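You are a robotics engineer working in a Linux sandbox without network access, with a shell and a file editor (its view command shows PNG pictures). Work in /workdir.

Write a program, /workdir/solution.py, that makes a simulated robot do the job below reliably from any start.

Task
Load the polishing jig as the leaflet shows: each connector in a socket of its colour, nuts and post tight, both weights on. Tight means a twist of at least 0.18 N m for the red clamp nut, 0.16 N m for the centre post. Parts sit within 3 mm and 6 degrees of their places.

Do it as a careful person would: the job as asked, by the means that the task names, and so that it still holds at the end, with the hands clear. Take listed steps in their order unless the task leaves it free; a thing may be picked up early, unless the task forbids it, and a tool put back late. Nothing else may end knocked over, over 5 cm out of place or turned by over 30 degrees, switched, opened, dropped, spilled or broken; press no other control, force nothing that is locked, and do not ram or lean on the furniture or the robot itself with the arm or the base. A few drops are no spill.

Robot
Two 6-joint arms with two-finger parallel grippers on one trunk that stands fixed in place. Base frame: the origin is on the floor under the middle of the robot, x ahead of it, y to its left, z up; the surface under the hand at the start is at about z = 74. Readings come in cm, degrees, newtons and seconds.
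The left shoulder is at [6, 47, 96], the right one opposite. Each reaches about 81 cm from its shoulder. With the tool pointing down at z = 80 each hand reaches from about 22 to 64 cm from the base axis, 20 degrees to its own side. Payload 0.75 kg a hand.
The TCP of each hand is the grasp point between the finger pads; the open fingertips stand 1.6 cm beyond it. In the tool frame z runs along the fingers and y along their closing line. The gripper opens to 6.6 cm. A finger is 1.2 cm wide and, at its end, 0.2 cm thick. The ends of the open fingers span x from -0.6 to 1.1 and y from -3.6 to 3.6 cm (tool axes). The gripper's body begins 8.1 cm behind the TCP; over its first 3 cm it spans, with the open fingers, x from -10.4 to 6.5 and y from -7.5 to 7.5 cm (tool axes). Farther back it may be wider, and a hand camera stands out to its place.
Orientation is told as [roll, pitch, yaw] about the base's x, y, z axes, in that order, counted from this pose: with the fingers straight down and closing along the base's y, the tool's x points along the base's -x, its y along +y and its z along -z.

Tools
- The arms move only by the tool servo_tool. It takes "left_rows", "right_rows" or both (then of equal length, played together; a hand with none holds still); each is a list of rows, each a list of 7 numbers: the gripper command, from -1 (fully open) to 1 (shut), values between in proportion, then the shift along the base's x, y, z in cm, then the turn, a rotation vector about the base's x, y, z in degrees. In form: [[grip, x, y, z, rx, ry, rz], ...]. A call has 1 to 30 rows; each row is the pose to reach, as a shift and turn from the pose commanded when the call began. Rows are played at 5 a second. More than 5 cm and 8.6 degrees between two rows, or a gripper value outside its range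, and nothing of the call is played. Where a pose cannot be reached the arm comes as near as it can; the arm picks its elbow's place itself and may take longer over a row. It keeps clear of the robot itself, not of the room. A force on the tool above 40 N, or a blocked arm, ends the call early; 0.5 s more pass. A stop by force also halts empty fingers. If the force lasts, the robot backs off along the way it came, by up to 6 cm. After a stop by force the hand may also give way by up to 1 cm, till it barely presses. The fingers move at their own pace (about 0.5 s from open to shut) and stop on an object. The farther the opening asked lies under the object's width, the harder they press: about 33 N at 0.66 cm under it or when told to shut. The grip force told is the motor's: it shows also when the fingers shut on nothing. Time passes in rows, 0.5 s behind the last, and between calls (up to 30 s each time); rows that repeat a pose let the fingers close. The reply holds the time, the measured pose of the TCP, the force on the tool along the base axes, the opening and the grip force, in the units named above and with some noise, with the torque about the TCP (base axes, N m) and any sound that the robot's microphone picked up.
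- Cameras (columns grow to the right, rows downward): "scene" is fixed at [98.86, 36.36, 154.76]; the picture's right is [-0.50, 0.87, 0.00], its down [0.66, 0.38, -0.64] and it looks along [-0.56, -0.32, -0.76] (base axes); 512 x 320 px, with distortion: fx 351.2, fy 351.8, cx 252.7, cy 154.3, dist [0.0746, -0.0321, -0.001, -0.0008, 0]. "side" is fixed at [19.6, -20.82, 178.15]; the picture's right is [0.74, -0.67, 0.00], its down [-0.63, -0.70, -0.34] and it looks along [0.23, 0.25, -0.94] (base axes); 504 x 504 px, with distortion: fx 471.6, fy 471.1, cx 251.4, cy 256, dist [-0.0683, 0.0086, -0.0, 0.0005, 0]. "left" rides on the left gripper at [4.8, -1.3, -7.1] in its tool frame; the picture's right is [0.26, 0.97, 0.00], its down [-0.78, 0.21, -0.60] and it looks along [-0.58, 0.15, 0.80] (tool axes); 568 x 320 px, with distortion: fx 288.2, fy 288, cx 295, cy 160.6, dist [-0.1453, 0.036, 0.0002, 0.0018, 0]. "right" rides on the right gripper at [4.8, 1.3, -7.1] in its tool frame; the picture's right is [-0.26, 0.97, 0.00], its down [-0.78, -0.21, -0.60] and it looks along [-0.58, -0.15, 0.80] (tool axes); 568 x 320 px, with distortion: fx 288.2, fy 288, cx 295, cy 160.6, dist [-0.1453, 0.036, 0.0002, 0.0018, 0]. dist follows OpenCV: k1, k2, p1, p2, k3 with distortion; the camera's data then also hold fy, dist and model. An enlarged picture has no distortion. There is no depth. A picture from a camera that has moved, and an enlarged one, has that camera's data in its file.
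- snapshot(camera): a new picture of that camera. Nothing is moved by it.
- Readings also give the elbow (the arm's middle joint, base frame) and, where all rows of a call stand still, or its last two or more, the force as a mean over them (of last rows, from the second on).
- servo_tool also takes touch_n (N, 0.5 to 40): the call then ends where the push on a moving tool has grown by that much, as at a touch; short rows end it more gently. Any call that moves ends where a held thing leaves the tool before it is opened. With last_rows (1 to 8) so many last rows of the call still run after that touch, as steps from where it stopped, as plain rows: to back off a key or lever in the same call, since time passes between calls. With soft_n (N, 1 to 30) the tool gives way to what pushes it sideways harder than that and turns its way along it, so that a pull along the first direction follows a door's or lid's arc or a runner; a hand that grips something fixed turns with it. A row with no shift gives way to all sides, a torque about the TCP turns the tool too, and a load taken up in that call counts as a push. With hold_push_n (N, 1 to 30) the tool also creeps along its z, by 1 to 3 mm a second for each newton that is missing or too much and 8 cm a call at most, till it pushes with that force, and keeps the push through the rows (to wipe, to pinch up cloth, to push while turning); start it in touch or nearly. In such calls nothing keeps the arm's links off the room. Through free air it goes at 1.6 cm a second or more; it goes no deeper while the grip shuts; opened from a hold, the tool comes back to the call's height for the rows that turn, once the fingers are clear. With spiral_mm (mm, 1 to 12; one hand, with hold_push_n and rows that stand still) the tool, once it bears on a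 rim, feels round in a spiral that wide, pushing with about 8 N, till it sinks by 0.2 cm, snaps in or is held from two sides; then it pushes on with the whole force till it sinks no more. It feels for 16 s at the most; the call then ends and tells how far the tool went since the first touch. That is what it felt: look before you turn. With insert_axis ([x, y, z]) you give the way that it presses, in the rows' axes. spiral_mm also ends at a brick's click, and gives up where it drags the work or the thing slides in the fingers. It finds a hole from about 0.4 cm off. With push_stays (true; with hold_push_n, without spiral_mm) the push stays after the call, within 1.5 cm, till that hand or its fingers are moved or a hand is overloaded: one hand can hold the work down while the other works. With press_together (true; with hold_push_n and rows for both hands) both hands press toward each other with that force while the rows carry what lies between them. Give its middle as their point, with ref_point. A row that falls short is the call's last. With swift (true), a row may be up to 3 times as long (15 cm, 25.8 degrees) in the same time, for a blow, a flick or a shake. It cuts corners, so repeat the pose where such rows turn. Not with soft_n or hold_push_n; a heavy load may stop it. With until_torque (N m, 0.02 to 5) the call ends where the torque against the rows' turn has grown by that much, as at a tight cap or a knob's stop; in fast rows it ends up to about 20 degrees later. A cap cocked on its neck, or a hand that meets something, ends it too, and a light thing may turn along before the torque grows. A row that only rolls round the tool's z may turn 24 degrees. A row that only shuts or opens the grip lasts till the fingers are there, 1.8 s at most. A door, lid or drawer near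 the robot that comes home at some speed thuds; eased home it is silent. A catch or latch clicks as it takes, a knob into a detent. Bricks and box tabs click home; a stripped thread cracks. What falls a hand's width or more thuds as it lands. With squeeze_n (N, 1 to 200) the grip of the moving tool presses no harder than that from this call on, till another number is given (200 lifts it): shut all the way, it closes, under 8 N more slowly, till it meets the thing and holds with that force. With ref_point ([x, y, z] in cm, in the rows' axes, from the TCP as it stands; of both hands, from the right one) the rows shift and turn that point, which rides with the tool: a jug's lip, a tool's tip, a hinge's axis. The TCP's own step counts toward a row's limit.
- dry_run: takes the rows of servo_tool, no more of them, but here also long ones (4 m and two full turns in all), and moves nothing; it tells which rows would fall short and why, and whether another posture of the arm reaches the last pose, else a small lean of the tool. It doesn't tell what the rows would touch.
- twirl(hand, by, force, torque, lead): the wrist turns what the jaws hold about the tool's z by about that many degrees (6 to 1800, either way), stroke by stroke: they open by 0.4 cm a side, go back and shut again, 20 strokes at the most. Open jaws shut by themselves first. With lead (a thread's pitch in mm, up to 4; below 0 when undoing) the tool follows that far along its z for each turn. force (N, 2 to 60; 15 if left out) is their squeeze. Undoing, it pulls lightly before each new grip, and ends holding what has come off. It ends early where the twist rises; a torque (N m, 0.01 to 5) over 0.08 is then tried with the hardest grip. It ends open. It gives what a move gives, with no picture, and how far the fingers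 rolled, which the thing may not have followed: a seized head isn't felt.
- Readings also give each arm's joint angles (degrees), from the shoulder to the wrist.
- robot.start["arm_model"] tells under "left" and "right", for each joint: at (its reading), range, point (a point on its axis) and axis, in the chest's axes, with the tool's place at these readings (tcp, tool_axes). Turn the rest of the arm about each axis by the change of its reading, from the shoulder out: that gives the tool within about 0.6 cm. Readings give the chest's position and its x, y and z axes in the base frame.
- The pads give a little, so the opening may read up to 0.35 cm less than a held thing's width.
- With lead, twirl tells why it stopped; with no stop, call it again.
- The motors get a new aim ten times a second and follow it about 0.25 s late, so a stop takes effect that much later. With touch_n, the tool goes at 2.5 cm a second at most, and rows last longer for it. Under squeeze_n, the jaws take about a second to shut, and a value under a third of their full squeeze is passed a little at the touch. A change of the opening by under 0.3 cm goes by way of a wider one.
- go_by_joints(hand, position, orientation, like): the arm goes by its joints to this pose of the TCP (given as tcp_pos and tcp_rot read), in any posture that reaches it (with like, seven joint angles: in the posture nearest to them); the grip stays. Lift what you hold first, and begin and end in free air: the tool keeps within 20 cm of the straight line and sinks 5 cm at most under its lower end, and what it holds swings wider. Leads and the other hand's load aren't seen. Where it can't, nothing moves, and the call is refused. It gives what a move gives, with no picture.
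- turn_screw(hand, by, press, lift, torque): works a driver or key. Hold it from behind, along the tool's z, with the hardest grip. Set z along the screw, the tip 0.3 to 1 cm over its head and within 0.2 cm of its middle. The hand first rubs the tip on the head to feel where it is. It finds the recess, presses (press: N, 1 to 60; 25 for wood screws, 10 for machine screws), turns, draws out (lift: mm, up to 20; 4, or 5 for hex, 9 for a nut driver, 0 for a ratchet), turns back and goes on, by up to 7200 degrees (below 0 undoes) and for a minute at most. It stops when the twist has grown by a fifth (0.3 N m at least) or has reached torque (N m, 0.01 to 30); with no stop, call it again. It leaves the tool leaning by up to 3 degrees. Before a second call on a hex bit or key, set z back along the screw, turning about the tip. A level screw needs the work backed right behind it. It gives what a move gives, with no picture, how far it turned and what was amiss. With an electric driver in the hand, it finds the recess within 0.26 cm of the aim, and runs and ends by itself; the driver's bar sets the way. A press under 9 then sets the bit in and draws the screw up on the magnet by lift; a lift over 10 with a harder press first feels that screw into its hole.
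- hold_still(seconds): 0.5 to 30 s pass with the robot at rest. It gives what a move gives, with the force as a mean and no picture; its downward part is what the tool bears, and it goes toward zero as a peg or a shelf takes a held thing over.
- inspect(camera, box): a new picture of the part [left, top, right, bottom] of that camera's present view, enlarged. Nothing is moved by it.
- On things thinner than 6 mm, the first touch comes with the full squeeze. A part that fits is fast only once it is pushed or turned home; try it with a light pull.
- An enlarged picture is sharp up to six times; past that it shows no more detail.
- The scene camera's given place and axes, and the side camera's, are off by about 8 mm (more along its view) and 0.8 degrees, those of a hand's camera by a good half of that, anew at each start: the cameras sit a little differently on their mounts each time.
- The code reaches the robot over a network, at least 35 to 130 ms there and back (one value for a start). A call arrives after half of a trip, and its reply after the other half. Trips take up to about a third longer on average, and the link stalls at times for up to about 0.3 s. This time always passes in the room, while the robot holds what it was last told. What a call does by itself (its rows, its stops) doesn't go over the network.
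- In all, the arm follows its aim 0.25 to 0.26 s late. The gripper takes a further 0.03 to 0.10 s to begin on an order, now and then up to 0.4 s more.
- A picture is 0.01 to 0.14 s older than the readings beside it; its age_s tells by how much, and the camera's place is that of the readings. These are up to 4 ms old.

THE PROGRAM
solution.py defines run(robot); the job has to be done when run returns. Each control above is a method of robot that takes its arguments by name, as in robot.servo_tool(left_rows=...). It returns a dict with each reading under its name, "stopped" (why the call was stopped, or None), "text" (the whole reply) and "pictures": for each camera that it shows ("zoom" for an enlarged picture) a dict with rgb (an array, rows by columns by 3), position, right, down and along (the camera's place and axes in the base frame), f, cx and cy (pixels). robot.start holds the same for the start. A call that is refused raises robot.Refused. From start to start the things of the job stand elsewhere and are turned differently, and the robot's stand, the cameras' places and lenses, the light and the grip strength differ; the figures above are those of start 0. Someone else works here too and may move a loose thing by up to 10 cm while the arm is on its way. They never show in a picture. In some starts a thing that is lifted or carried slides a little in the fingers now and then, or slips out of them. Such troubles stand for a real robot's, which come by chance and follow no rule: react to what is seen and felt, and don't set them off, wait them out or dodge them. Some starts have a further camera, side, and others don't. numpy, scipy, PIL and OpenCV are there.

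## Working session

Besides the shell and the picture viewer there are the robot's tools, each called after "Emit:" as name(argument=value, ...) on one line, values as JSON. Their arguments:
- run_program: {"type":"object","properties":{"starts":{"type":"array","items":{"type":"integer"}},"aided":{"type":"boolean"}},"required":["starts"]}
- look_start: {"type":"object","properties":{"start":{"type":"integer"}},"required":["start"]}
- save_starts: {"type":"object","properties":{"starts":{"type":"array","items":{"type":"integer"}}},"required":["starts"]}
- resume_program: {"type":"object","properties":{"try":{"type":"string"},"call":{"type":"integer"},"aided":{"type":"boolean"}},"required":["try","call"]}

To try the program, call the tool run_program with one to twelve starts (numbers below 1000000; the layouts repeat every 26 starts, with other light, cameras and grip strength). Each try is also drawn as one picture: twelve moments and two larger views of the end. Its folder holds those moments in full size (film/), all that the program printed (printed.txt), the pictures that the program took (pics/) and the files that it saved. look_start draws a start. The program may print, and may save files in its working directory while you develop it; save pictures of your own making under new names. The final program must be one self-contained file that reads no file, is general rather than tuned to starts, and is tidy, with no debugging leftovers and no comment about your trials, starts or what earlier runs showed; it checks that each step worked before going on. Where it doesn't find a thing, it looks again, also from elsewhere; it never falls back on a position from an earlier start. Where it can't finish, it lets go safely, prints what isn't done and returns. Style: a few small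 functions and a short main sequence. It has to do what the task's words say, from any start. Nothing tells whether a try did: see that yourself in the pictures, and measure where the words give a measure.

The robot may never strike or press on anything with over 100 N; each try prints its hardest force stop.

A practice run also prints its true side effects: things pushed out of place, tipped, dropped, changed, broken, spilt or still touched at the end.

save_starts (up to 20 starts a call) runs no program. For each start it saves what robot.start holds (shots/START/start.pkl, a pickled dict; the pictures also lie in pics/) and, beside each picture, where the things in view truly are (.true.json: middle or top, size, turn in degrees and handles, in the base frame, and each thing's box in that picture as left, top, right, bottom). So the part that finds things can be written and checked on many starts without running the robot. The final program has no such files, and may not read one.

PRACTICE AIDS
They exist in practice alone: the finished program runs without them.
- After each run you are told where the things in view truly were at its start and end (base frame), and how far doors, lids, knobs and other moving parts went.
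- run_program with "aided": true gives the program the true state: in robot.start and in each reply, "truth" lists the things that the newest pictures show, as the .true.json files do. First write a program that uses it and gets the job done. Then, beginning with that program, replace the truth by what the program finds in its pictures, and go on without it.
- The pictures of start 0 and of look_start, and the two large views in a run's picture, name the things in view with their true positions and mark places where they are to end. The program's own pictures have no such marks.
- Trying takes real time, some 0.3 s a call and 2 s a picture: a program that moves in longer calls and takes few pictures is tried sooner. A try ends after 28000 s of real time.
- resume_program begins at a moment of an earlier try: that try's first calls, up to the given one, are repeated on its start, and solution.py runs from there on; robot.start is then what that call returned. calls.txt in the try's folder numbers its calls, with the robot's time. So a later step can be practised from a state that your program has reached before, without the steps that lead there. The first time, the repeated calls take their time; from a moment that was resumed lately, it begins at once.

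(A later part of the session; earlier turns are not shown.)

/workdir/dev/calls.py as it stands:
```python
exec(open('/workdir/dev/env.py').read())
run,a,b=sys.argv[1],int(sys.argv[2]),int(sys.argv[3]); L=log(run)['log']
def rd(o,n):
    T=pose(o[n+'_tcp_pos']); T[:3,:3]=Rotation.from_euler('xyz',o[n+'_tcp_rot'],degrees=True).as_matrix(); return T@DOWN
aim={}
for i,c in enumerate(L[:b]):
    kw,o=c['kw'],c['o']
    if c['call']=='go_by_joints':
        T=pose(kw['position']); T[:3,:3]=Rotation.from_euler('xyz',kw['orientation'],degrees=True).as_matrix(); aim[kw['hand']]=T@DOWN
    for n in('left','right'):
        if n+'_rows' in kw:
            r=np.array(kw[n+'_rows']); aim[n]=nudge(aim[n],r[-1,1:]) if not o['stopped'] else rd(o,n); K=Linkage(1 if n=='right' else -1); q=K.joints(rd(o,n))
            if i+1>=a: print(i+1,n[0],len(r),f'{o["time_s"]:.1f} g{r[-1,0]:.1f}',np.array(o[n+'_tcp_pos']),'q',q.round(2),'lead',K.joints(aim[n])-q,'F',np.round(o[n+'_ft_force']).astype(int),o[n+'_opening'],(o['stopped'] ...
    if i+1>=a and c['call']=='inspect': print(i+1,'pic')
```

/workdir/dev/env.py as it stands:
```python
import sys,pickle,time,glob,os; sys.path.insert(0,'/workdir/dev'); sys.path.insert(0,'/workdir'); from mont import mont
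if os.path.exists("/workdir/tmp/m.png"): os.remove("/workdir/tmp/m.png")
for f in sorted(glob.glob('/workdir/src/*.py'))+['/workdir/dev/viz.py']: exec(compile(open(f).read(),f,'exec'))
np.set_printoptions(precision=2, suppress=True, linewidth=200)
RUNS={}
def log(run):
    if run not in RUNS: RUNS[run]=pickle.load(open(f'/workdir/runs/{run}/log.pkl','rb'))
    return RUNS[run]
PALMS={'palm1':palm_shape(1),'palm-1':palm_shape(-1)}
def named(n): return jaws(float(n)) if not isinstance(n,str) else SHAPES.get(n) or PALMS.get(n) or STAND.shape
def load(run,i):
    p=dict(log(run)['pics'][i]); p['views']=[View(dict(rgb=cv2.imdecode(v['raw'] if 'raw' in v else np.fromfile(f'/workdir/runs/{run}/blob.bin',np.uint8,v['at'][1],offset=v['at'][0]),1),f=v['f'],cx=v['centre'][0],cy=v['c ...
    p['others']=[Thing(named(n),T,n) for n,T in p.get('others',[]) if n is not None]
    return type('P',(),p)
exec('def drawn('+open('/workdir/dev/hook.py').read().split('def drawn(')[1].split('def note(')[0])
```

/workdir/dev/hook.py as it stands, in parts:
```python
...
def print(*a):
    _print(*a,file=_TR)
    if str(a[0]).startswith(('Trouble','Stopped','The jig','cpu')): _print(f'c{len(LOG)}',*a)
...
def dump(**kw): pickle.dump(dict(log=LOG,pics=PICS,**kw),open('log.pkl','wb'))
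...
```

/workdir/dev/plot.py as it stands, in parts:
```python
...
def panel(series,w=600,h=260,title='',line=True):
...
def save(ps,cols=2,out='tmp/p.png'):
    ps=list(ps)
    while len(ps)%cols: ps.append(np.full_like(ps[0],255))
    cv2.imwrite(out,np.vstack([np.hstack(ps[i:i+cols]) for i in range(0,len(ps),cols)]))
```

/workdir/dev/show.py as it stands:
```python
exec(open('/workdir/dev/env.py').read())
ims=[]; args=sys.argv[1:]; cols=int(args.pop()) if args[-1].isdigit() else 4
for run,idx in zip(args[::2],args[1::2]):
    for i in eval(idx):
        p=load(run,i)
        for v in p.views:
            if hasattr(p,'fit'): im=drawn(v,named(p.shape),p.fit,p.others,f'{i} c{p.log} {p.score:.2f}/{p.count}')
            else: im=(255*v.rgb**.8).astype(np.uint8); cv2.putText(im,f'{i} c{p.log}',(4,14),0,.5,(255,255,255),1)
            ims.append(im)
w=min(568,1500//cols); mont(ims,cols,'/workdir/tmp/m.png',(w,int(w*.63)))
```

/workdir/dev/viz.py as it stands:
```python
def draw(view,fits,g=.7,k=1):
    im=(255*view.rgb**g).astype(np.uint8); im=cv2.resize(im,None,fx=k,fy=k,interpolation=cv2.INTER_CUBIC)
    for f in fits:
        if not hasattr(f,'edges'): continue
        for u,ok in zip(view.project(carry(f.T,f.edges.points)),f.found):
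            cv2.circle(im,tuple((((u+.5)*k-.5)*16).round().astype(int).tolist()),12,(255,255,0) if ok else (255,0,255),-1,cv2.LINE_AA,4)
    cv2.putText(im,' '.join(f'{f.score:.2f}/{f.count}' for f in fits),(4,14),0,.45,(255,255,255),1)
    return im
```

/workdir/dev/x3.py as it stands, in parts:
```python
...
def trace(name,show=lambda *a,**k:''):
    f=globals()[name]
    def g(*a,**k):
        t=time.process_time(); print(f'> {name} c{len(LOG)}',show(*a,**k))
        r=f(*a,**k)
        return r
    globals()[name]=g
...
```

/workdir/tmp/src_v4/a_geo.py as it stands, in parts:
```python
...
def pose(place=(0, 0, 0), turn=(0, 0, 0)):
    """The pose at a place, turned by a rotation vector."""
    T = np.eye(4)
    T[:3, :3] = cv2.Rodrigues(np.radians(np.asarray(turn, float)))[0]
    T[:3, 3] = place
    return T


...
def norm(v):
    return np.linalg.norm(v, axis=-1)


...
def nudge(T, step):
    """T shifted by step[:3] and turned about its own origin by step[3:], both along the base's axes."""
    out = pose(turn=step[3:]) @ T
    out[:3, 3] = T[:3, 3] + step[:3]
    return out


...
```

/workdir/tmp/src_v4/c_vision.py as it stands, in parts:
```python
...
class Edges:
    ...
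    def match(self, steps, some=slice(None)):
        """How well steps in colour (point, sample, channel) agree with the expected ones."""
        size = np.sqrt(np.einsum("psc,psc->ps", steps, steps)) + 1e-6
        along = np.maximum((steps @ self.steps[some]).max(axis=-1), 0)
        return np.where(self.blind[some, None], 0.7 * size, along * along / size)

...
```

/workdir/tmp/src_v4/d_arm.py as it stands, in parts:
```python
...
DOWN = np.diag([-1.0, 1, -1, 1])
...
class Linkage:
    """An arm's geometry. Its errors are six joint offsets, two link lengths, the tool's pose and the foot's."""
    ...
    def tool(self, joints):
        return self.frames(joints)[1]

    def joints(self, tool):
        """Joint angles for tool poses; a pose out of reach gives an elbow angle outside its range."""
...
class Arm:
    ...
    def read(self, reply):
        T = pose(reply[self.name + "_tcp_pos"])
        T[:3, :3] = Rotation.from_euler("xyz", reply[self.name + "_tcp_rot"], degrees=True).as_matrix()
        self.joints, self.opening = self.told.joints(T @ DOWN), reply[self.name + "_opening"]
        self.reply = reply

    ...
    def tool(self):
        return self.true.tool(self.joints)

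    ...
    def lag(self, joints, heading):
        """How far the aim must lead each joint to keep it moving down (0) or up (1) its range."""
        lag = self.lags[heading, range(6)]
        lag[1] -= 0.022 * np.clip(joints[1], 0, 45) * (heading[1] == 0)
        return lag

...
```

```bash
cd /workdir; sed -i 's#^if os.path.exists("/workdir/tmp/m.png").*##' dev/env.py; cat >> dev/env.py <<'E'
def true_at(run,c,name=None,near=None):
    L=log(run)['log']
    while not L[c-1].get('truth') or not pickle.loads(L[c-1]['truth']): c-=1
    return [(t['name'][:12],t['centre'],t['tilt'],t['yaw']) for t in pickle.loads(L[c-1]['truth']) if (name is None or name in t['name']) and (near is None or norm(np.array(t['centre'][:2])-near)<3)]
E
cat > dev/tr.py <<'E'
exec(open('/workdir/dev/env.py').read())
run,name=sys.argv[1:3]
for c in eval(sys.argv[3]): print(c,*[t[1:] for t in true_at(run,c,name)])
E
python3 dev/show.py 028_start3 '[240,242,243,244,246,248,250]' 4; python3 dev/tr.py 028_start3 nut '[708,714,722,726,735,754]'; python3 dev/tr.py 028_start3 jig '[708,714,722,726,735,754]'
```

```text
708 ([59.8, 1.9, 80.9], 0, -120.0) ([57.0, -9.8, 78.4], 0, -65.0) ([62.5, -9.1, 75.4], 0, -78.0)
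714 ([59.8, 1.9, 80.9], 0, -120.0) ([54.2, 5.3, 82.0], 0, -56.0) ([62.5, -9.1, 75.4], 0, -78.0)
722 ([59.8, 2.0, 80.9], 0, -119.0) ([54.1, 5.3, 81.4], 0, -56.0) ([62.5, -9.1, 75.4], 0, -78.0)
726 ([59.8, 2.0, 80.9], 0, -119.0) ([54.4, 5.1, 87.7], 6, -46.0) ([62.5, -9.1, 75.4], 0, -78.0)
735 ([59.8, 2.0, 80.9], 0, -118.0) ([54.1, 5.3, 81.4], 0, -61.0) ([62.5, -9.1, 75.4], 0, -78.0)
754 ([59.8, 2.0, 80.9], 0, -119.0) ([54.8, 5.5, 81.5], 7, -76.0) ([62.5, -9.1, 75.4], 0, -78.0)
708
714 ([56.0, 2.0, 77.5], 0, -91.0)
722 ([56.0, 2.0, 77.5], 0, -90.0)
726 ([56.0, 2.0, 77.5], 0, -90.0)
735 ([56.0, 2.0, 77.5], 0, -89.0)
754 ([56.0, 2.0, 77.5], 0, -90.0)
```

View /workdir/tmp/m.png

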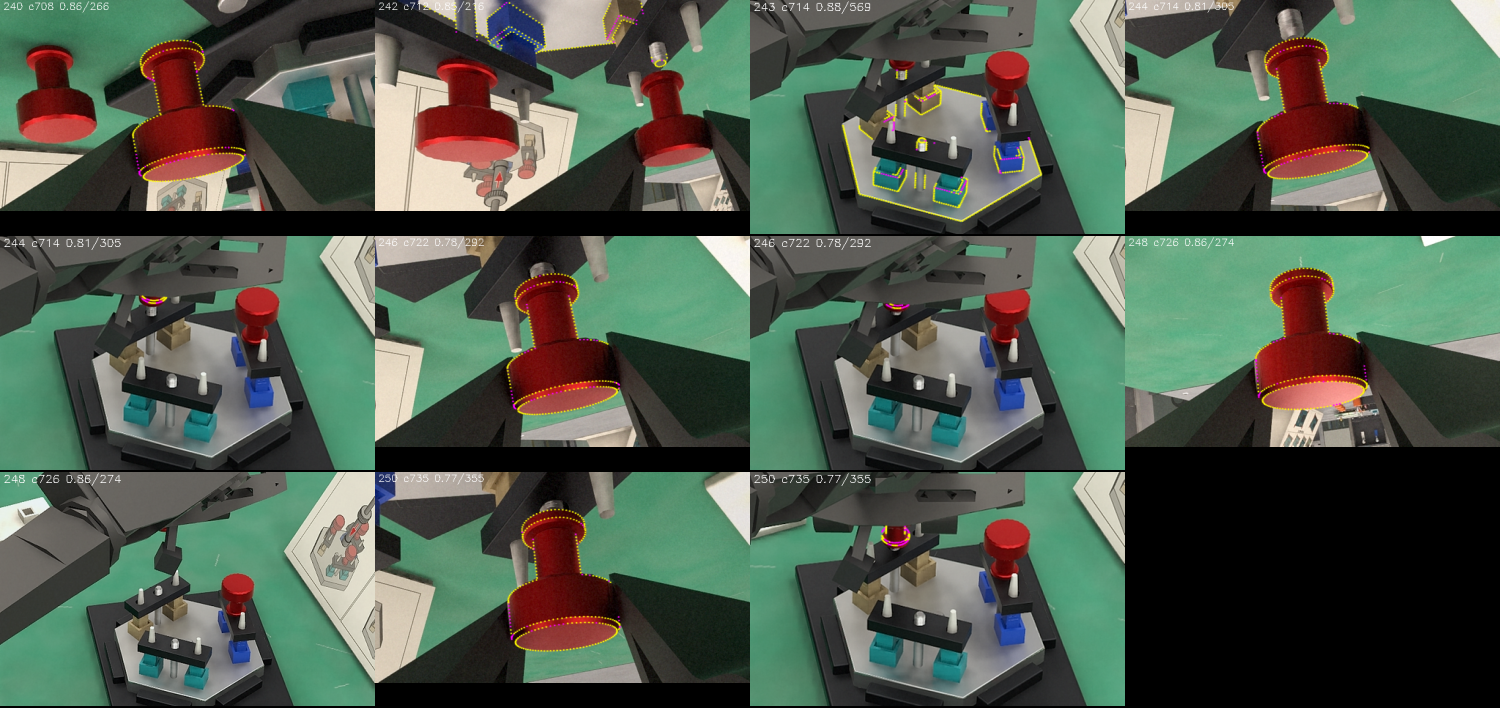

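```bash
cd /workdir; cat > dev/t.sh <<'E'
#!/bin/bash
# t.sh RUN from_call to_call
awk -v a=$2 -v b=$3 '{if (match($0,/ c[0-9]+/)) c=substr($0,RSTART+2,RLENGTH-2)+0; if (c>=a && c<=b) print}' /workdir/runs/$1/trace.txt | grep -v '^> stroke' | awk '/orbit/{s=$0; gsub(/[\[\]]/," ",s); split(s,w," "); printf "%s/%s ",w[4],w[7]; next}{print}' | sed 's/  */ /g; s/\[ /[/g' | cut -c1-${4:-260}
E
chmod +x dev/t.sh; dev/t.sh 028_start23 1150 1260 | head -70; python3 dev/tr.py 028_start23 post 'range(1165,1360,14)' | tr '\n' ' '
```

```text
0/0.08 0/0.08 0/0.07 0/0.08 0/0.09 #328 c1180 jig* 0.93/353 [0.02 -0.04 -0.01 0.06 -0.04 0.85]
 #329 c1181 jig* 0.66/175 [-0.03 0.01 -0. 0.02 0.04 -0.12]
 #330 c1182 nut** 0.85/285 [-0.02 0.05 0. -0.18 -0.19 -0. ]
 < gauge c1182 0.26
1/0.05 1/0.13 1/0.08 0/0.08 0/0.08 #331 c1217 jig* 0.93/377 [-0.05 0.04 0.01 0.04 -0.03 0.1 ]
 #332 c1218 jig* 0.73/183 [0.06 -0.04 -0.01 0.01 0.07 -0.18]
 #333 c1219 nut** 0.88/285 [0.03 0.02 0.02 -0.11 -0.11 -0. ]
 < gauge c1219 0.15
0/0.12 0/0.1 1/0.09 75/0.06 60/0.04 45/0.04 30/0.07 15/0.08 0/0.07 75/0.07 60/0.1 45/0.12 30/0.29 15/0.47 
1165 ([38.2, -16.1, 79.8], 0, 145.0) 1179 ([38.2, -16.1, 79.8], 0, 145.0) 1193 ([38.2, -16.1, 79.8], 0, 145.0) 1207 ([38.2, -16.1, 79.8], 0, 145.0) 1221 ([38.2, -16.1, 79.8], 0, 145.0) 1235 ([38.2, -16.1, 79.8], 0, 145.0) 1249 ([38.2, -16.1, 79.8], 0, 145.0) 1263 ([38.2, -16.1, 79.8], 0, 145.0) 1277 ([38.2, -16.1, 79.8], 0, 145.0) 1291 ([38.2, -15.7, 81.8], 1, 145.0) 1305 ([55.8, 2.4, 82.6], 1, 176.0) 1319 ([55.8, 2.0, 82.9], 3, -170.0) 1333 ([55.7, 2.2, 82.6], 2, 178.0) 1347 ([55.5, 2.0, 82.8], 2, -168.0) 
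```

```bash
cd /workdir; dev/t.sh 028_start23 1278 1400 | head -70;  python3 dev/tr.py 028_start23 post '[1298,1304,1305,1307,1309,1312,1319,1327,1333,1340,1347,1353]' | tr '\n' ' '; python3 dev/calls.py 028_start23 1296 1312 | cut -c1-200
```

```text
 #340 c1279 post* 0.83/319 [0.07 -0.1 0.05 -0.04 -0.28 0.02]
 #341 c1281 post* 0.86/339 [0.06 0.02 -0.01 -0.02 0.04 -0. ]
 #342 c1291 post* 0.79/294 [-0.02 0.02 0.04 -0.2 0.22 -0.17]
> insert c1291 the centre post az-60
 #343 c1293 jig* 0.92/315 [-0.01 0.06 0.01 -0.03 -0.01 0.02]
 #344 c1295 jig* 0.98/82 [0.04 -0.02 -0.06 0.06 -0.01 0.16]
 #345 c1297 jig* 0.88/538 [-0. -0.07 -0. 0.16 -0.08 0.05]
 #346 c1297 post** 0.80/540 [-0.07 0.05 0.03 0.14 -0.03 0.09]
 < peck c1310 [0.2 -0.01 0.06 -1.19 -0.52 -0.63]
 #347 c1312 jig* 0.91/518 [0.01 0.05 -0.04 0.09 -0.03 0.03]
 #348 c1312 post** 0.78/527 [-0.43 0.24 0.04 1.8 3.06 -0.01]
 < miss_of c1312 [0.34 0.72]
 #349 c1316 jig* 0.90/483 [0.01 0.01 -0.02 0.08 -0.02 0.01]
 #350 c1316 post** 0.80/501 [0.01 -0.01 -0.01 -0.02 0.11 0.06]
 < peck c1329 [0.03 -0. 0.09 -1.34 -2.82 -0.26]
 #351 c1331 jig* 0.91/522 [-0.01 -0.04 0.02 0.08 -0.05 0.01]
 #352 c1331 post** 0.71/524 [-0.55 0.31 0.01 2.37 4.35 0.02]
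 < miss_of c1331 [0.61 0.66]
 #353 c1335 jig* 0.90/467 [-0. -0.01 0.01 0.04 -0.07 0.01]
 #354 c1335 post** 0.78/498 [0.1 -0.05 -0.01 -0.29 -0.53 0.04]
 < peck c1348 [-0.17 0.05 0.05 -1.12 -2.39 -1.04]
 #355 c1350 jig* 0.90/512 [0. 0. -0. 0.03 -0. -0. ]
 #356 c1350 post** 0.75/522 [-0.27 0.19 0.03 1.28 1.73 -0. ]
 < miss_of c1350 [0.51 0.67]
 #357 c1354 jig* 0.89/468 [0. 0.03 -0.03 0.04 0.02 0.04]
 #358 c1354 post** 0.73/491 [-0. -0.03 -0.01 -0.18 0.11 0.14]
Trouble with the centre post: it would not go on.
> recover c1354 
> set_down c1356 [36.5 7.5 74. ] tilt 0
 #359 c1359 post* 0.75/272 [0.01 -0.05 -0. -0.45 -0.05 -0.08]
 #360 c1375 post* 0.74/384 [-0.01 0.61 -0.01 0.96 0.21 -0.26]
> survey c1381 ['post']
 #361 overview left [25. 19.89 105.51]
 #362 c1385 post* 0.77/413 [0.3 -0.11 0.13 0.13 0.06 0.02]
THINGS blue[60.5, 5.7, 76.2]/0 beige[53.1, 6.1, 76.2]/0 teal[56.5, -0.5, 76.2]/0 blue[60.5, 1.9, 76.2]/0 beige[56.4, 8.0, 76.2]/0 teal[53.2, 1.4, 76.2]/0 bar[54.8, 7.1, 78.7]/0 bar[60.5, 3.8, 78.7]/0 bar[54.8, 0.5, 78.7]/0 weight[72.1, -19.2, 74.0]/1 nut[54.8,
 < clearing_leg c1386 None
 < next_leg c1386 cpu 158
> pick c1386 left post az195 sl35 [36.04 8.19 74. ] tilt 0
 #363 c1390 post* 0.79/328 [-0.1 -0.22 -0.08 -0.48 0.04 0.02]
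 #364 c1392 post* 0.75/347 [0.04 -0.02 0.01 0.18 -0.02 -0. ]
1298 ([55.8, 2.4, 82.6], 1, 176.0) 1304 ([55.8, 2.4, 82.6], 1, 176.0) 1305 ([55.8, 2.4, 82.6], 1, 176.0) 1307 ([55.8, 2.4, 82.6], 1, 176.0) 1309 ([55.8, 2.4, 82.6], 1, 176.0) 1312 ([56.1, 2.2, 82.6], 3, 176.0) 1319 ([55.8, 2.0, 82.9], 3, -170.0) 1327 ([55.8, 2.0, 82.9], 3, -170.0) 1333 ([55.7, 2.2, 82.6], 2, 178.0) 1340 ([55.5, 2.0, 82.8], 2, -168.0) 1347 ([55.5, 2.0, 82.8], 2, -168.0) 1353 ([55.3, 1.9, 82.9], 0, -167.0) 1296 pic
1297 pic
1298 l 2 1992.9 g1.0 [56.16  3.31 84.93] q [ 42.86  47.33  65.98 -13.36  27.03  24.85] lead [ 0.38 -0.1  -0.12 -0.08 -0.43  0.4 ] F [-6  7  4] 2.9 
1299 l 3 1994.0 g1.0 [56.18  3.29 84.96] q [ 42.84  47.25  66.24 -13.42  26.53  24.96] lead [ 0.1  -1.53  0.49  0.68 -0.19 -0.34] F [ 6 -4  6] 2.9 
1300 l 1 1994.8 g1.0 [56.19  3.37 84.95] q [ 42.71  47.09  66.64 -13.04  26.07  24.76] lead [ 0.21 -1.46  0.35  0.22 -0.01  0.09] F [ 5 -5  5] 2.9 
1301 l 1 1995.7 g1.0 [56.18  3.38 84.96] q [ 42.67  47.03  66.72 -12.79  25.99  24.51] lead [ 0.11 -1.57  0.66  0.52 -0.49 -0.33] F [ 6 -4  4] 2.9 
1302 l 1 1996.6 g1.0 [56.21  3.41 84.95] q [ 42.46  46.95  66.97 -11.67  25.51  23.28] lead [ 0.28 -1.54  0.5  -0.41 -0.13  0.7 ] F [ 2 -1  2] 2.9 
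1303 l 3 1997.7 g1.0 [56.2   3.41 84.95] q [ 42.47  46.94  67.   -11.69  25.5   23.3 ] lead [ 0.07 -1.6   0.72  0.63 -0.52 -0.4 ] F [ 3 -3  3] 2.9 
1304 l 1 1998.5 g1.0 [56.17  3.43 84.94] q [ 42.48  46.87  67.15 -11.74  25.42  23.35] lead [ 0.07 -1.55  0.6   0.63 -0.48 -0.42] F [ 6 -6  5] 2.9 
1305 l 1 1999.2 g1.0 [56.17  3.43 84.93] q [ 42.4   46.84  67.29 -11.22  25.17  22.45] lead [ 0.15  0.22  0.46  0.12 -0.22  0.48] F [-2  2  9] 2.9 
1306 l 1 2000.0 g1.0 [56.19  3.43 84.93] q [ 42.36  46.82  67.37 -11.06  24.96  22.26] lead [ 0.19  0.36  0.39 -0.04 -0.02  0.67] F [ 2  0 11] 2.9 
1307 l 1 2000.7 g1.0 [56.2   3.42 84.93] q [ 42.36  46.82  67.42 -11.18  24.83  22.38] lead [0.18 0.5  0.34 0.08 0.12 0.55] F [1 0 9] 2.9 
1308 l 1 2001.5 g1.0 [56.24  3.43 84.92] q [ 42.42  46.83  67.53 -11.98  24.56  23.58] lead [ 0.13  0.62  0.22  0.88  0.38 -0.65] F [ 0  0 10] 2.9 
1309 l 1 2002.2 g1.0 [56.26  3.42 84.91] q [ 42.42  46.85  67.55 -12.1   24.43  23.68] lead [ 0.13  0.72  0.2   1.    0.52 -0.75] F [ 2 -1 11] 2.9 
1310 l 1 2003.0 g1.0 [56.26  3.41 84.91] q [ 42.44  46.84  67.63 -12.25  24.28  23.83] lead [ 0.11  0.87  0.12  1.15  0.67 -0.9 ] F [ 0  0 13] 2.9 
1311 pic
1312 pic
```

```bash
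cd /workdir; cat > tmp/t14.py <<'E'
exec(open('/workdir/dev/env.py').read())
from plot import panel,save
def rd(o,n):
    T=pose(o[n+'_tcp_pos']); T[:3,:3]=Rotation.from_euler('xyz',o[n+'_tcp_rot'],degrees=True).as_matrix(); return T@DOWN
D=[]
for d in sorted(glob.glob('runs/028_*')):
    L=pickle.load(open(d+'/log.pkl','rb'))['log']; aim={}
    for i,c in enumerate(L):
        kw,o=c['kw'],c['o']
        if c['call']=='go_by_joints':
            T=pose(kw['position']); T[:3,:3]=Rotation.from_euler('xyz',kw['orientation'],degrees=True).as_matrix(); aim[kw['hand']]=T@DOWN
        for n in('left','right'):
            if n+'_rows' in kw:
                r=np.array(kw[n+'_rows']); K=Linkage(1 if n=='right' else -1); a0=aim[n]; aim[n]=nudge(a0,r[-1,1:]) if not o['stopped'] else rd(o,n)
                if len(r)<5 or o['stopped'] or 'reach' in o['text']: continue
                q=K.joints(rd(o,n)); A=K.joints(np.array([nudge(a0,x[1:]) for x in r[-5:]])); op=o[n+'_opening']
                kind=0 if r[-1,0]<1 else 1 if 2.75<op<3.05 else 2 if 4.5<op<4.85 else 3 if op<2.6 else -1
                if np.abs(A[-1]-A[0]).max()>0 and abs(r[-1,6])<25 or len(r)>8:
                    dz=(K.tool(q+.01*np.eye(6))[:,2,3]-K.tool(q)[2,3])/.01
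                    for j in range(6):
                        s=np.diff(A[:,j])
                        if abs(s.sum())>1 and (np.sign(s)==np.sign(s.sum())).all(): D.append((j,s.sum()>0,kind,dz[j],A[-1,j]-q[j],q[j],int(d.split('start')[1]),n=='right'))
D=np.array(D,float); pickle.dump(D,open('tmp/lag.pkl','wb')); ps=[]
for j in (1,2,4):
    for h in (0,1):
        S=[D[(D[:,0]==j)&(D[:,1]==h)&(D[:,2]==k)&(np.abs(D[:,4])<7)] for k in (0,1,2,3)]
        ps.append(panel([(s[:,3],s[:,4]) for s in S if len(s)],800,330,f'joint {j} heading {h}',False))
        print(j,h,*[f'k{k} n={len(s)} lever {np.median(s[:,3]):.2f} lead {np.median(s[:,4]):.2f}' for k,s in enumerate(S) if len(s)],sep=' | ')
save(ps,2)
E
python3 tmp/t14.py
```

```text
1 | 0 | k0 n=873 lever -0.59 lead -1.94 | k1 n=50 lever -1.05 lead -3.23 | k2 n=24 lever -0.93 lead -3.11 | k3 n=248 lever -1.01 lead -2.90
1 | 1 | k0 n=1689 lever -1.01 lead -0.24 | k1 n=84 lever -1.10 lead -0.28 | k2 n=14 lever -1.15 lead -0.70 | k3 n=782 lever -1.09 lead -0.33
2 | 0 | k0 n=1516 lever -0.56 lead -0.81 | k1 n=71 lever -0.67 lead -1.03 | k2 n=7 lever -0.65 lead -0.95 | k3 n=637 lever -0.61 lead -0.85
2 | 1 | k0 n=943 lever -0.53 lead 0.14 | k1 n=39 lever -0.64 lead 0.32 | k2 n=7 lever -0.64 lead -0.06 | k3 n=121 lever -0.62 lead 0.16
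4 | 0 | k0 n=771 lever -0.01 lead -0.27 | k1 n=39 lever -0.14 lead -0.54 | k2 n=5 lever -0.18 lead -0.43 | k3 n=188 lever -0.15 lead -0.28
4 | 1 | k0 n=1358 lever -0.02 lead 0.23 | k1 n=80 lever -0.16 lead 0.20 | k2 n=20 lever -0.10 lead 0.05 | k3 n=695 lever -0.09 lead 0.15
```

View /workdir/tmp/p.png

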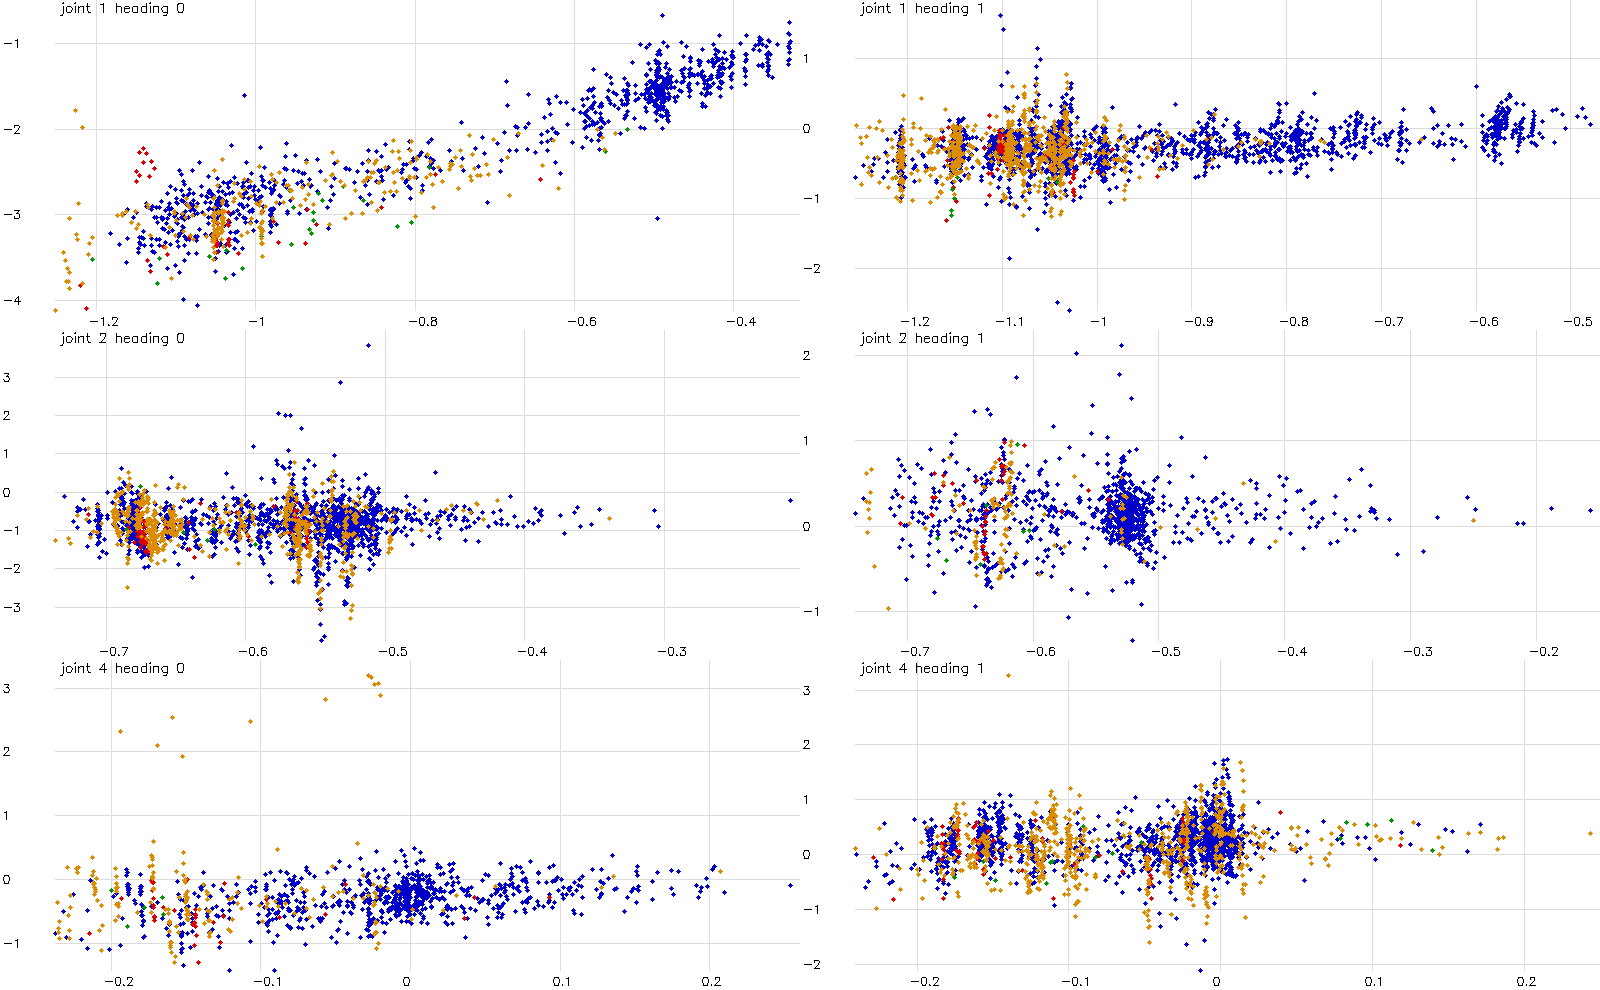

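```bash
cd /workdir; cat > tmp/t15.py <<'E'
exec(open('/workdir/dev/env.py').read())
for d in sorted(glob.glob('runs/028_*')):
    out=[]
    for k in (3,6,9,10,11,12,13,15):
        f=f'{d}/state_s{k}.pkl'
        if os.path.exists(f):
            H=pickle.load(open(f,'rb'))['hands']; out.append(f'{k}:'+'/'.join(f"{h['lags'][0,1]:.1f},{h['lags'][1,1]:.1f},{h['lags'][0,2]:.1f},{h['lags'][1,2]:.1f}" for h in H))
    print(d[9:],*out)
E
python3 tmp/t15.py;  python3 dev/calls.py 028_start23 1282 1298 | cut -c1-200; python3 dev/show.py 028_start23 '[343,344,345,346,348]' 4
```

```text
start0 3:-2.0,-0.4,-0.9,-0.1/-1.9,-0.2,-0.9,-0.1 6:-2.0,-0.2,-0.9,-0.1/-1.9,-0.2,-0.9,-0.1 9:-2.0,-0.1,-0.9,-0.1/-1.9,-0.2,-0.9,-0.1 10:-2.1,-0.3,-0.9,-0.1/-1.9,-0.2,-0.9,-0.1 11:-2.1,-0.3,-0.9,-0.1/-1.9,-0.2,-0.9,-0.1 12:-2.1,-0.3,-0.9,-0.1/-2.1,-0.2,-0.9,-0.1 13:-2.1,-0.3,-0.9,-0.1/-2.1,-0.3,-0.9,-0.1 15:-2.1,-0.3,-0.9,-0.1/-2.4,-0.5,-0.9,-0.1
start1 3:-2.1,-0.6,-0.9,-0.1/-1.9,-0.2,-0.9,-0.1 6:-2.1,-0.4,-0.9,-0.1/-1.9,-0.2,-0.9,-0.1 9:-2.1,-0.4,-0.9,-0.1/-1.9,-0.2,-0.9,-0.1 10:-2.1,-0.4,-0.9,-0.1/-1.9,-0.2,-0.9,-0.1 11:-2.1,-0.2,-0.9,-0.1/-1.9,-0.3,-0.9,-0.1 12:-2.1,-0.2,-0.9,-0.1/-1.9,-0.2,-0.8,-0.2 13:-2.3,-0.3,-0.9,0.2/-1.9,-0.2,-0.8,-0.2 15:-2.3,-0.3,-0.9,0.2/-2.4,-0.2,-0.8,-0.2
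start11 3:-1.9,-0.2,-0.8,0.0/-1.9,-0.2,-0.9,-0.1 6:-2.0,-0.2,-0.8,0.0/-1.9,-0.2,-0.9,-0.1 9:-2.0,-0.2,-0.8,0.0/-1.9,-0.2,-0.9,-0.1 10:-2.0,-0.2,-0.8,0.0/-1.9,-0.2,-1.6,-0.2 11:-2.0,-0.2,-0.8,0.0/-1.9,-0.2,-1.6,-0.2
start14 3:-1.9,-0.3,-0.9,-0.1/-1.9,-0.2,-0.9,-0.1 6:-1.9,-0.2,-0.9,-0.1/-1.9,-0.2,-0.9,-0.1 9:-1.9,-0.2,-0.9,-0.1/-1.9,-0.2,-0.9,-0.1 10:-1.9,-0.2,-0.9,-0.1/-1.9,-0.2,-0.9,-0.1 11:-1.8,-0.2,-0.9,-0.1/-1.9,-0.2,-0.9,-0.1 12:-1.8,-0.2,-0.9,-0.1/-1.9,-0.2,-0.9,-0.1 13:-1.7,-0.2,-1.0,-0.1/-1.9,-0.2,-0.9,-0.1 15:-2.4,-0.2,-1.0,-0.1/-2.3,-0.2,-0.9,-0.1
start17 3:-1.9,-0.2,-0.9,-0.1/-1.9,-0.3,-0.9,-0.1 6:-1.9,-0.3,-0.9,-0.1/-1.9,-0.3,-0.9,-0.1
start2 3:-2.2,-0.1,-0.9,-0.1/-1.9,-0.2,-0.9,-0.1 6:-2.2,-0.1,-0.9,-0.1/-1.9,-0.2,-0.9,-0.1 9:-2.1,-0.2,-0.9,-0.1/-1.9,-0.2,-0.9,-0.1 10:-2.1,-0.2,-0.9,-0.1/-1.9,-0.2,-0.9,-0.1 11:-2.3,-0.4,-0.9,-0.1/-1.9,-0.2,-0.9,-0.1 12:-2.3,-0.4,-0.9,-0.1/-1.9,-0.2,-0.9,-0.1 13:-2.3,-0.2,-0.9,-0.1/-1.9,-0.2,-0.9,-0.1 15:-2.3,-0.2,-0.9,-0.1/-2.6,-0.2,-0.9,-0.1
start23 3:-1.9,-0.3,-0.9,-0.1/-1.9,-0.2,-0.9,-0.1 6:-2.0,-0.4,-0.9,0.1/-1.9,-0.2,-0.9,-0.1 9:-2.2,-0.5,-0.9,0.1/-1.9,-0.2,-0.9,-0.1 10:-2.3,-0.5,-0.8,1.1/-1.9,-0.2,-0.9,-0.1 11:-2.3,-0.5,0.7,1.6/-1.9,-0.2,-0.9,-0.1 12:-2.0,0.1,0.3,1.6/-1.9,-0.2,-1.3,-0.1
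start25 3:-2.2,-0.2,-0.9,-0.1/-1.9,-0.2,-0.9,-0.1 6:-2.2,-0.2,-0.9,0.4/-1.9,-0.2,-0.9,-0.1 9:-2.1,-0.2,-0.9,0.4/-1.9,-0.2,-0.9,-0.1 10:-2.1,-0.4,-0.9,0.4/-1.9,-0.2,-0.9,-0.1 11:-2.1,-0.4,-0.9,0.4/-2.0,-0.2,-0.9,-0.1 12:-2.1,-0.4,-0.8,0.3/-2.2,-0.3,-0.9,-0.1 13:-2.0,-0.4,-0.9,0.3/-2.2,-0.3,-0.9,-0.1 15:-2.0,-0.4,-0.9,0.3/-2.6,-0.3,-0.9,-0.1
start3 3:-1.9,-0.2,-0.9,-0.1/-1.9,-0.2,-0.9,-0.1 6:-1.9,-0.3,-0.9,-0.1/-1.9,-0.2,-0.9,-0.1 9:-2.4,-0.3,-0.9,-0.1/-1.9,-0.2,-0.9,-0.1 10:-2.4,-0.3,-0.9,-0.1/-1.9,-0.2,-0.9,-0.1
start5 3:-1.9,-0.2,-0.9,-0.1/-1.9,-0.2,-0.9,-0.1 6:-1.9,-0.2,-0.9,-0.1/-1.9,-0.2,-0.9,-0.1 9:-2.0,-0.3,-0.9,-0.0/-2.1,-0.7,-0.9,-0.1 10:-2.0,-0.3,-0.9,0.4/-2.1,-0.6,-0.9,0.3 11:-2.0,-0.5,-0.9,0.4/-2.1,-0.4,-0.9,0.3 12:-2.0,-0.5,-0.9,0.4/-2.1,-0.4,-0.9,1.1 13:-2.0,-0.4,-0.9,0.5/-2.1,-0.4,-0.9,1.1 15:-2.0,-0.4,-0.9,0.5/-3.1,-0.4,-0.9,1.1
start7 3:-2.1,-0.3,-0.9,0.3/-1.9,-0.2,-0.9,-0.1 6:-2.3,-0.5,-0.8,0.4/-1.9,-0.2,-0.9,-0.1 9:-2.3,-0.6,-0.8,0.4/-1.9,-0.2,-0.9,-0.1 10:-2.3,-0.6,-0.8,0.5/-1.9,-0.2,-0.9,-0.1 11:-2.3,-1.2,-0.8,1.0/-1.9,-0.2,-0.9,-0.1 12:-2.3,-1.2,-0.8,1.0/-2.1,-0.4,-0.9,-0.1 13:-2.0,-0.6,-0.8,1.0/-2.1,-0.4,-0.9,-0.1
start9 3:-1.9,-0.2,-0.9,-0.1/-2.1,-0.2,-0.9,-0.1 6:-1.9,-0.3,-0.9,0.2/-2.1,-0.2,-1.0,-0.1 9:-2.1,-0.3,-1.0,0.2/-2.3,-0.6,-1.0,-0.1 10:-2.1,-0.3,-1.0,0.2/-2.3,-0.7,-1.0,-0.1 11:-2.1,-0.3,-1.0,0.2/-2.3,-0.7,-1.0,-0.1 12:-2.1,-0.3,-1.0,0.4/-2.3,-0.6,-1.0,-0.1 13:-2.1,-0.3,-1.0,0.4/-2.3,-0.5,-1.0,0.5 15:-2.1,-0.3,-1.0,0.4/-2.5,-0.6,-1.0,0.5
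1282 l 5 1974.5 g-0.3 [ 38.68 -14.9   81.52] q [61.58 58.39 51.15  4.14 29.68  0.19] lead [-0.15 -0.61 -0.38  0.45 -0.2  -0.43] F [-4  8  2] 4.3 
1283 l 3 1975.6 g-0.3 [ 38.62 -14.69  81.46] q [61.55 57.82 52.45  4.21 28.86 -0.01] lead [ 0.11 -3.36 -0.37  0.23 -0.17 -0.04] F [ 1 -3 -4] 4.3 
1284 l 3 1976.8 g-0.3 [ 38.73 -15.    82.18] q [61.57 57.76 51.36  4.31 29.5  -0.01] lead [ 0.06 -1.5  -0.86  0.4   0.37 -0.31] F [-3  5  0] 4.3 
1285 l 3 1977.9 g-0.3 [ 38.56 -14.91  81.88] q [61.57 57.61 52.28  5.03 28.73 -0.68] lead [ 0.08 -3.39 -0.05 -0.45 -0.31  0.47] F [ 6 -9 -3] 4.3 
1286 l 3 1979.0 g-0.3 [ 38.7  -15.09  82.42] q [61.56 57.57 51.4   4.77 29.37 -0.59] lead [ 0.09 -1.57 -0.44 -0.58 -0.2   0.73] F [-2  6  0] 4.3 
1287 l 3 1980.2 g-0.3 [ 38.8  -14.97  82.12] q [61.6  57.54 52.19  3.79 28.29  0.46] lead [ 0.04 -1.59  0.02  0.45 -0.11 -0.36] F [ 2 -3  0] 4.3 
1288 l 3 1981.4 g-0.3 [ 38.73 -15.1   82.41] q [61.6  57.54 51.57  4.39 29.02 -0.18] lead [ 0.07 -1.62 -0.53 -0.   -0.08  0.21] F [-3  4  0] 4.3 
1289 l 2 1982.5 g1.0 [ 38.73 -15.11  82.44] q [61.61 57.54 51.52  4.38 29.07 -0.16] lead [ 0.07 -1.61 -0.47  0.01 -0.14  0.19] F [-1  3  0] 2.9 
1290 l 7 1984.5 g1.0 [ 38.67 -14.86  84.46] q [61.62 55.4  51.38  3.58 32.03  0.75] lead [-0.15 -3.82 -0.65  0.88 -0.05 -0.86] F [ 0 -3 -6] 2.9 
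1291 pic
1292 l 12 1987.6 g1.0 [46.76  7.27 85.96] q [ 47.61  30.38  94.82 -29.58  19.65  45.22] lead [-0.3  -2.96 -0.31  0.11 -0.43 -0.2 ] F [ 4 -6 -5] 2.9 
1293 pic
1294 l 15 1991.4 g1.0 [55.81  3.53 84.96] q [ 42.78  46.67  66.85 -12.09  27.41  23.91] lead [ 0.13 -0.19 -0.84 -1.02 -0.08  0.96] F [-6  5  1] 2.9 
1295 pic
1296 pic
1297 pic
1298 l 2 1992.9 g1.0 [56.16  3.31 84.93] q [ 42.86  47.33  65.98 -13.36  27.03  24.85] lead [ 0.38 -0.1  -0.12 -0.08 -0.43  0.4 ] F [-6  7  4] 2.9 
```

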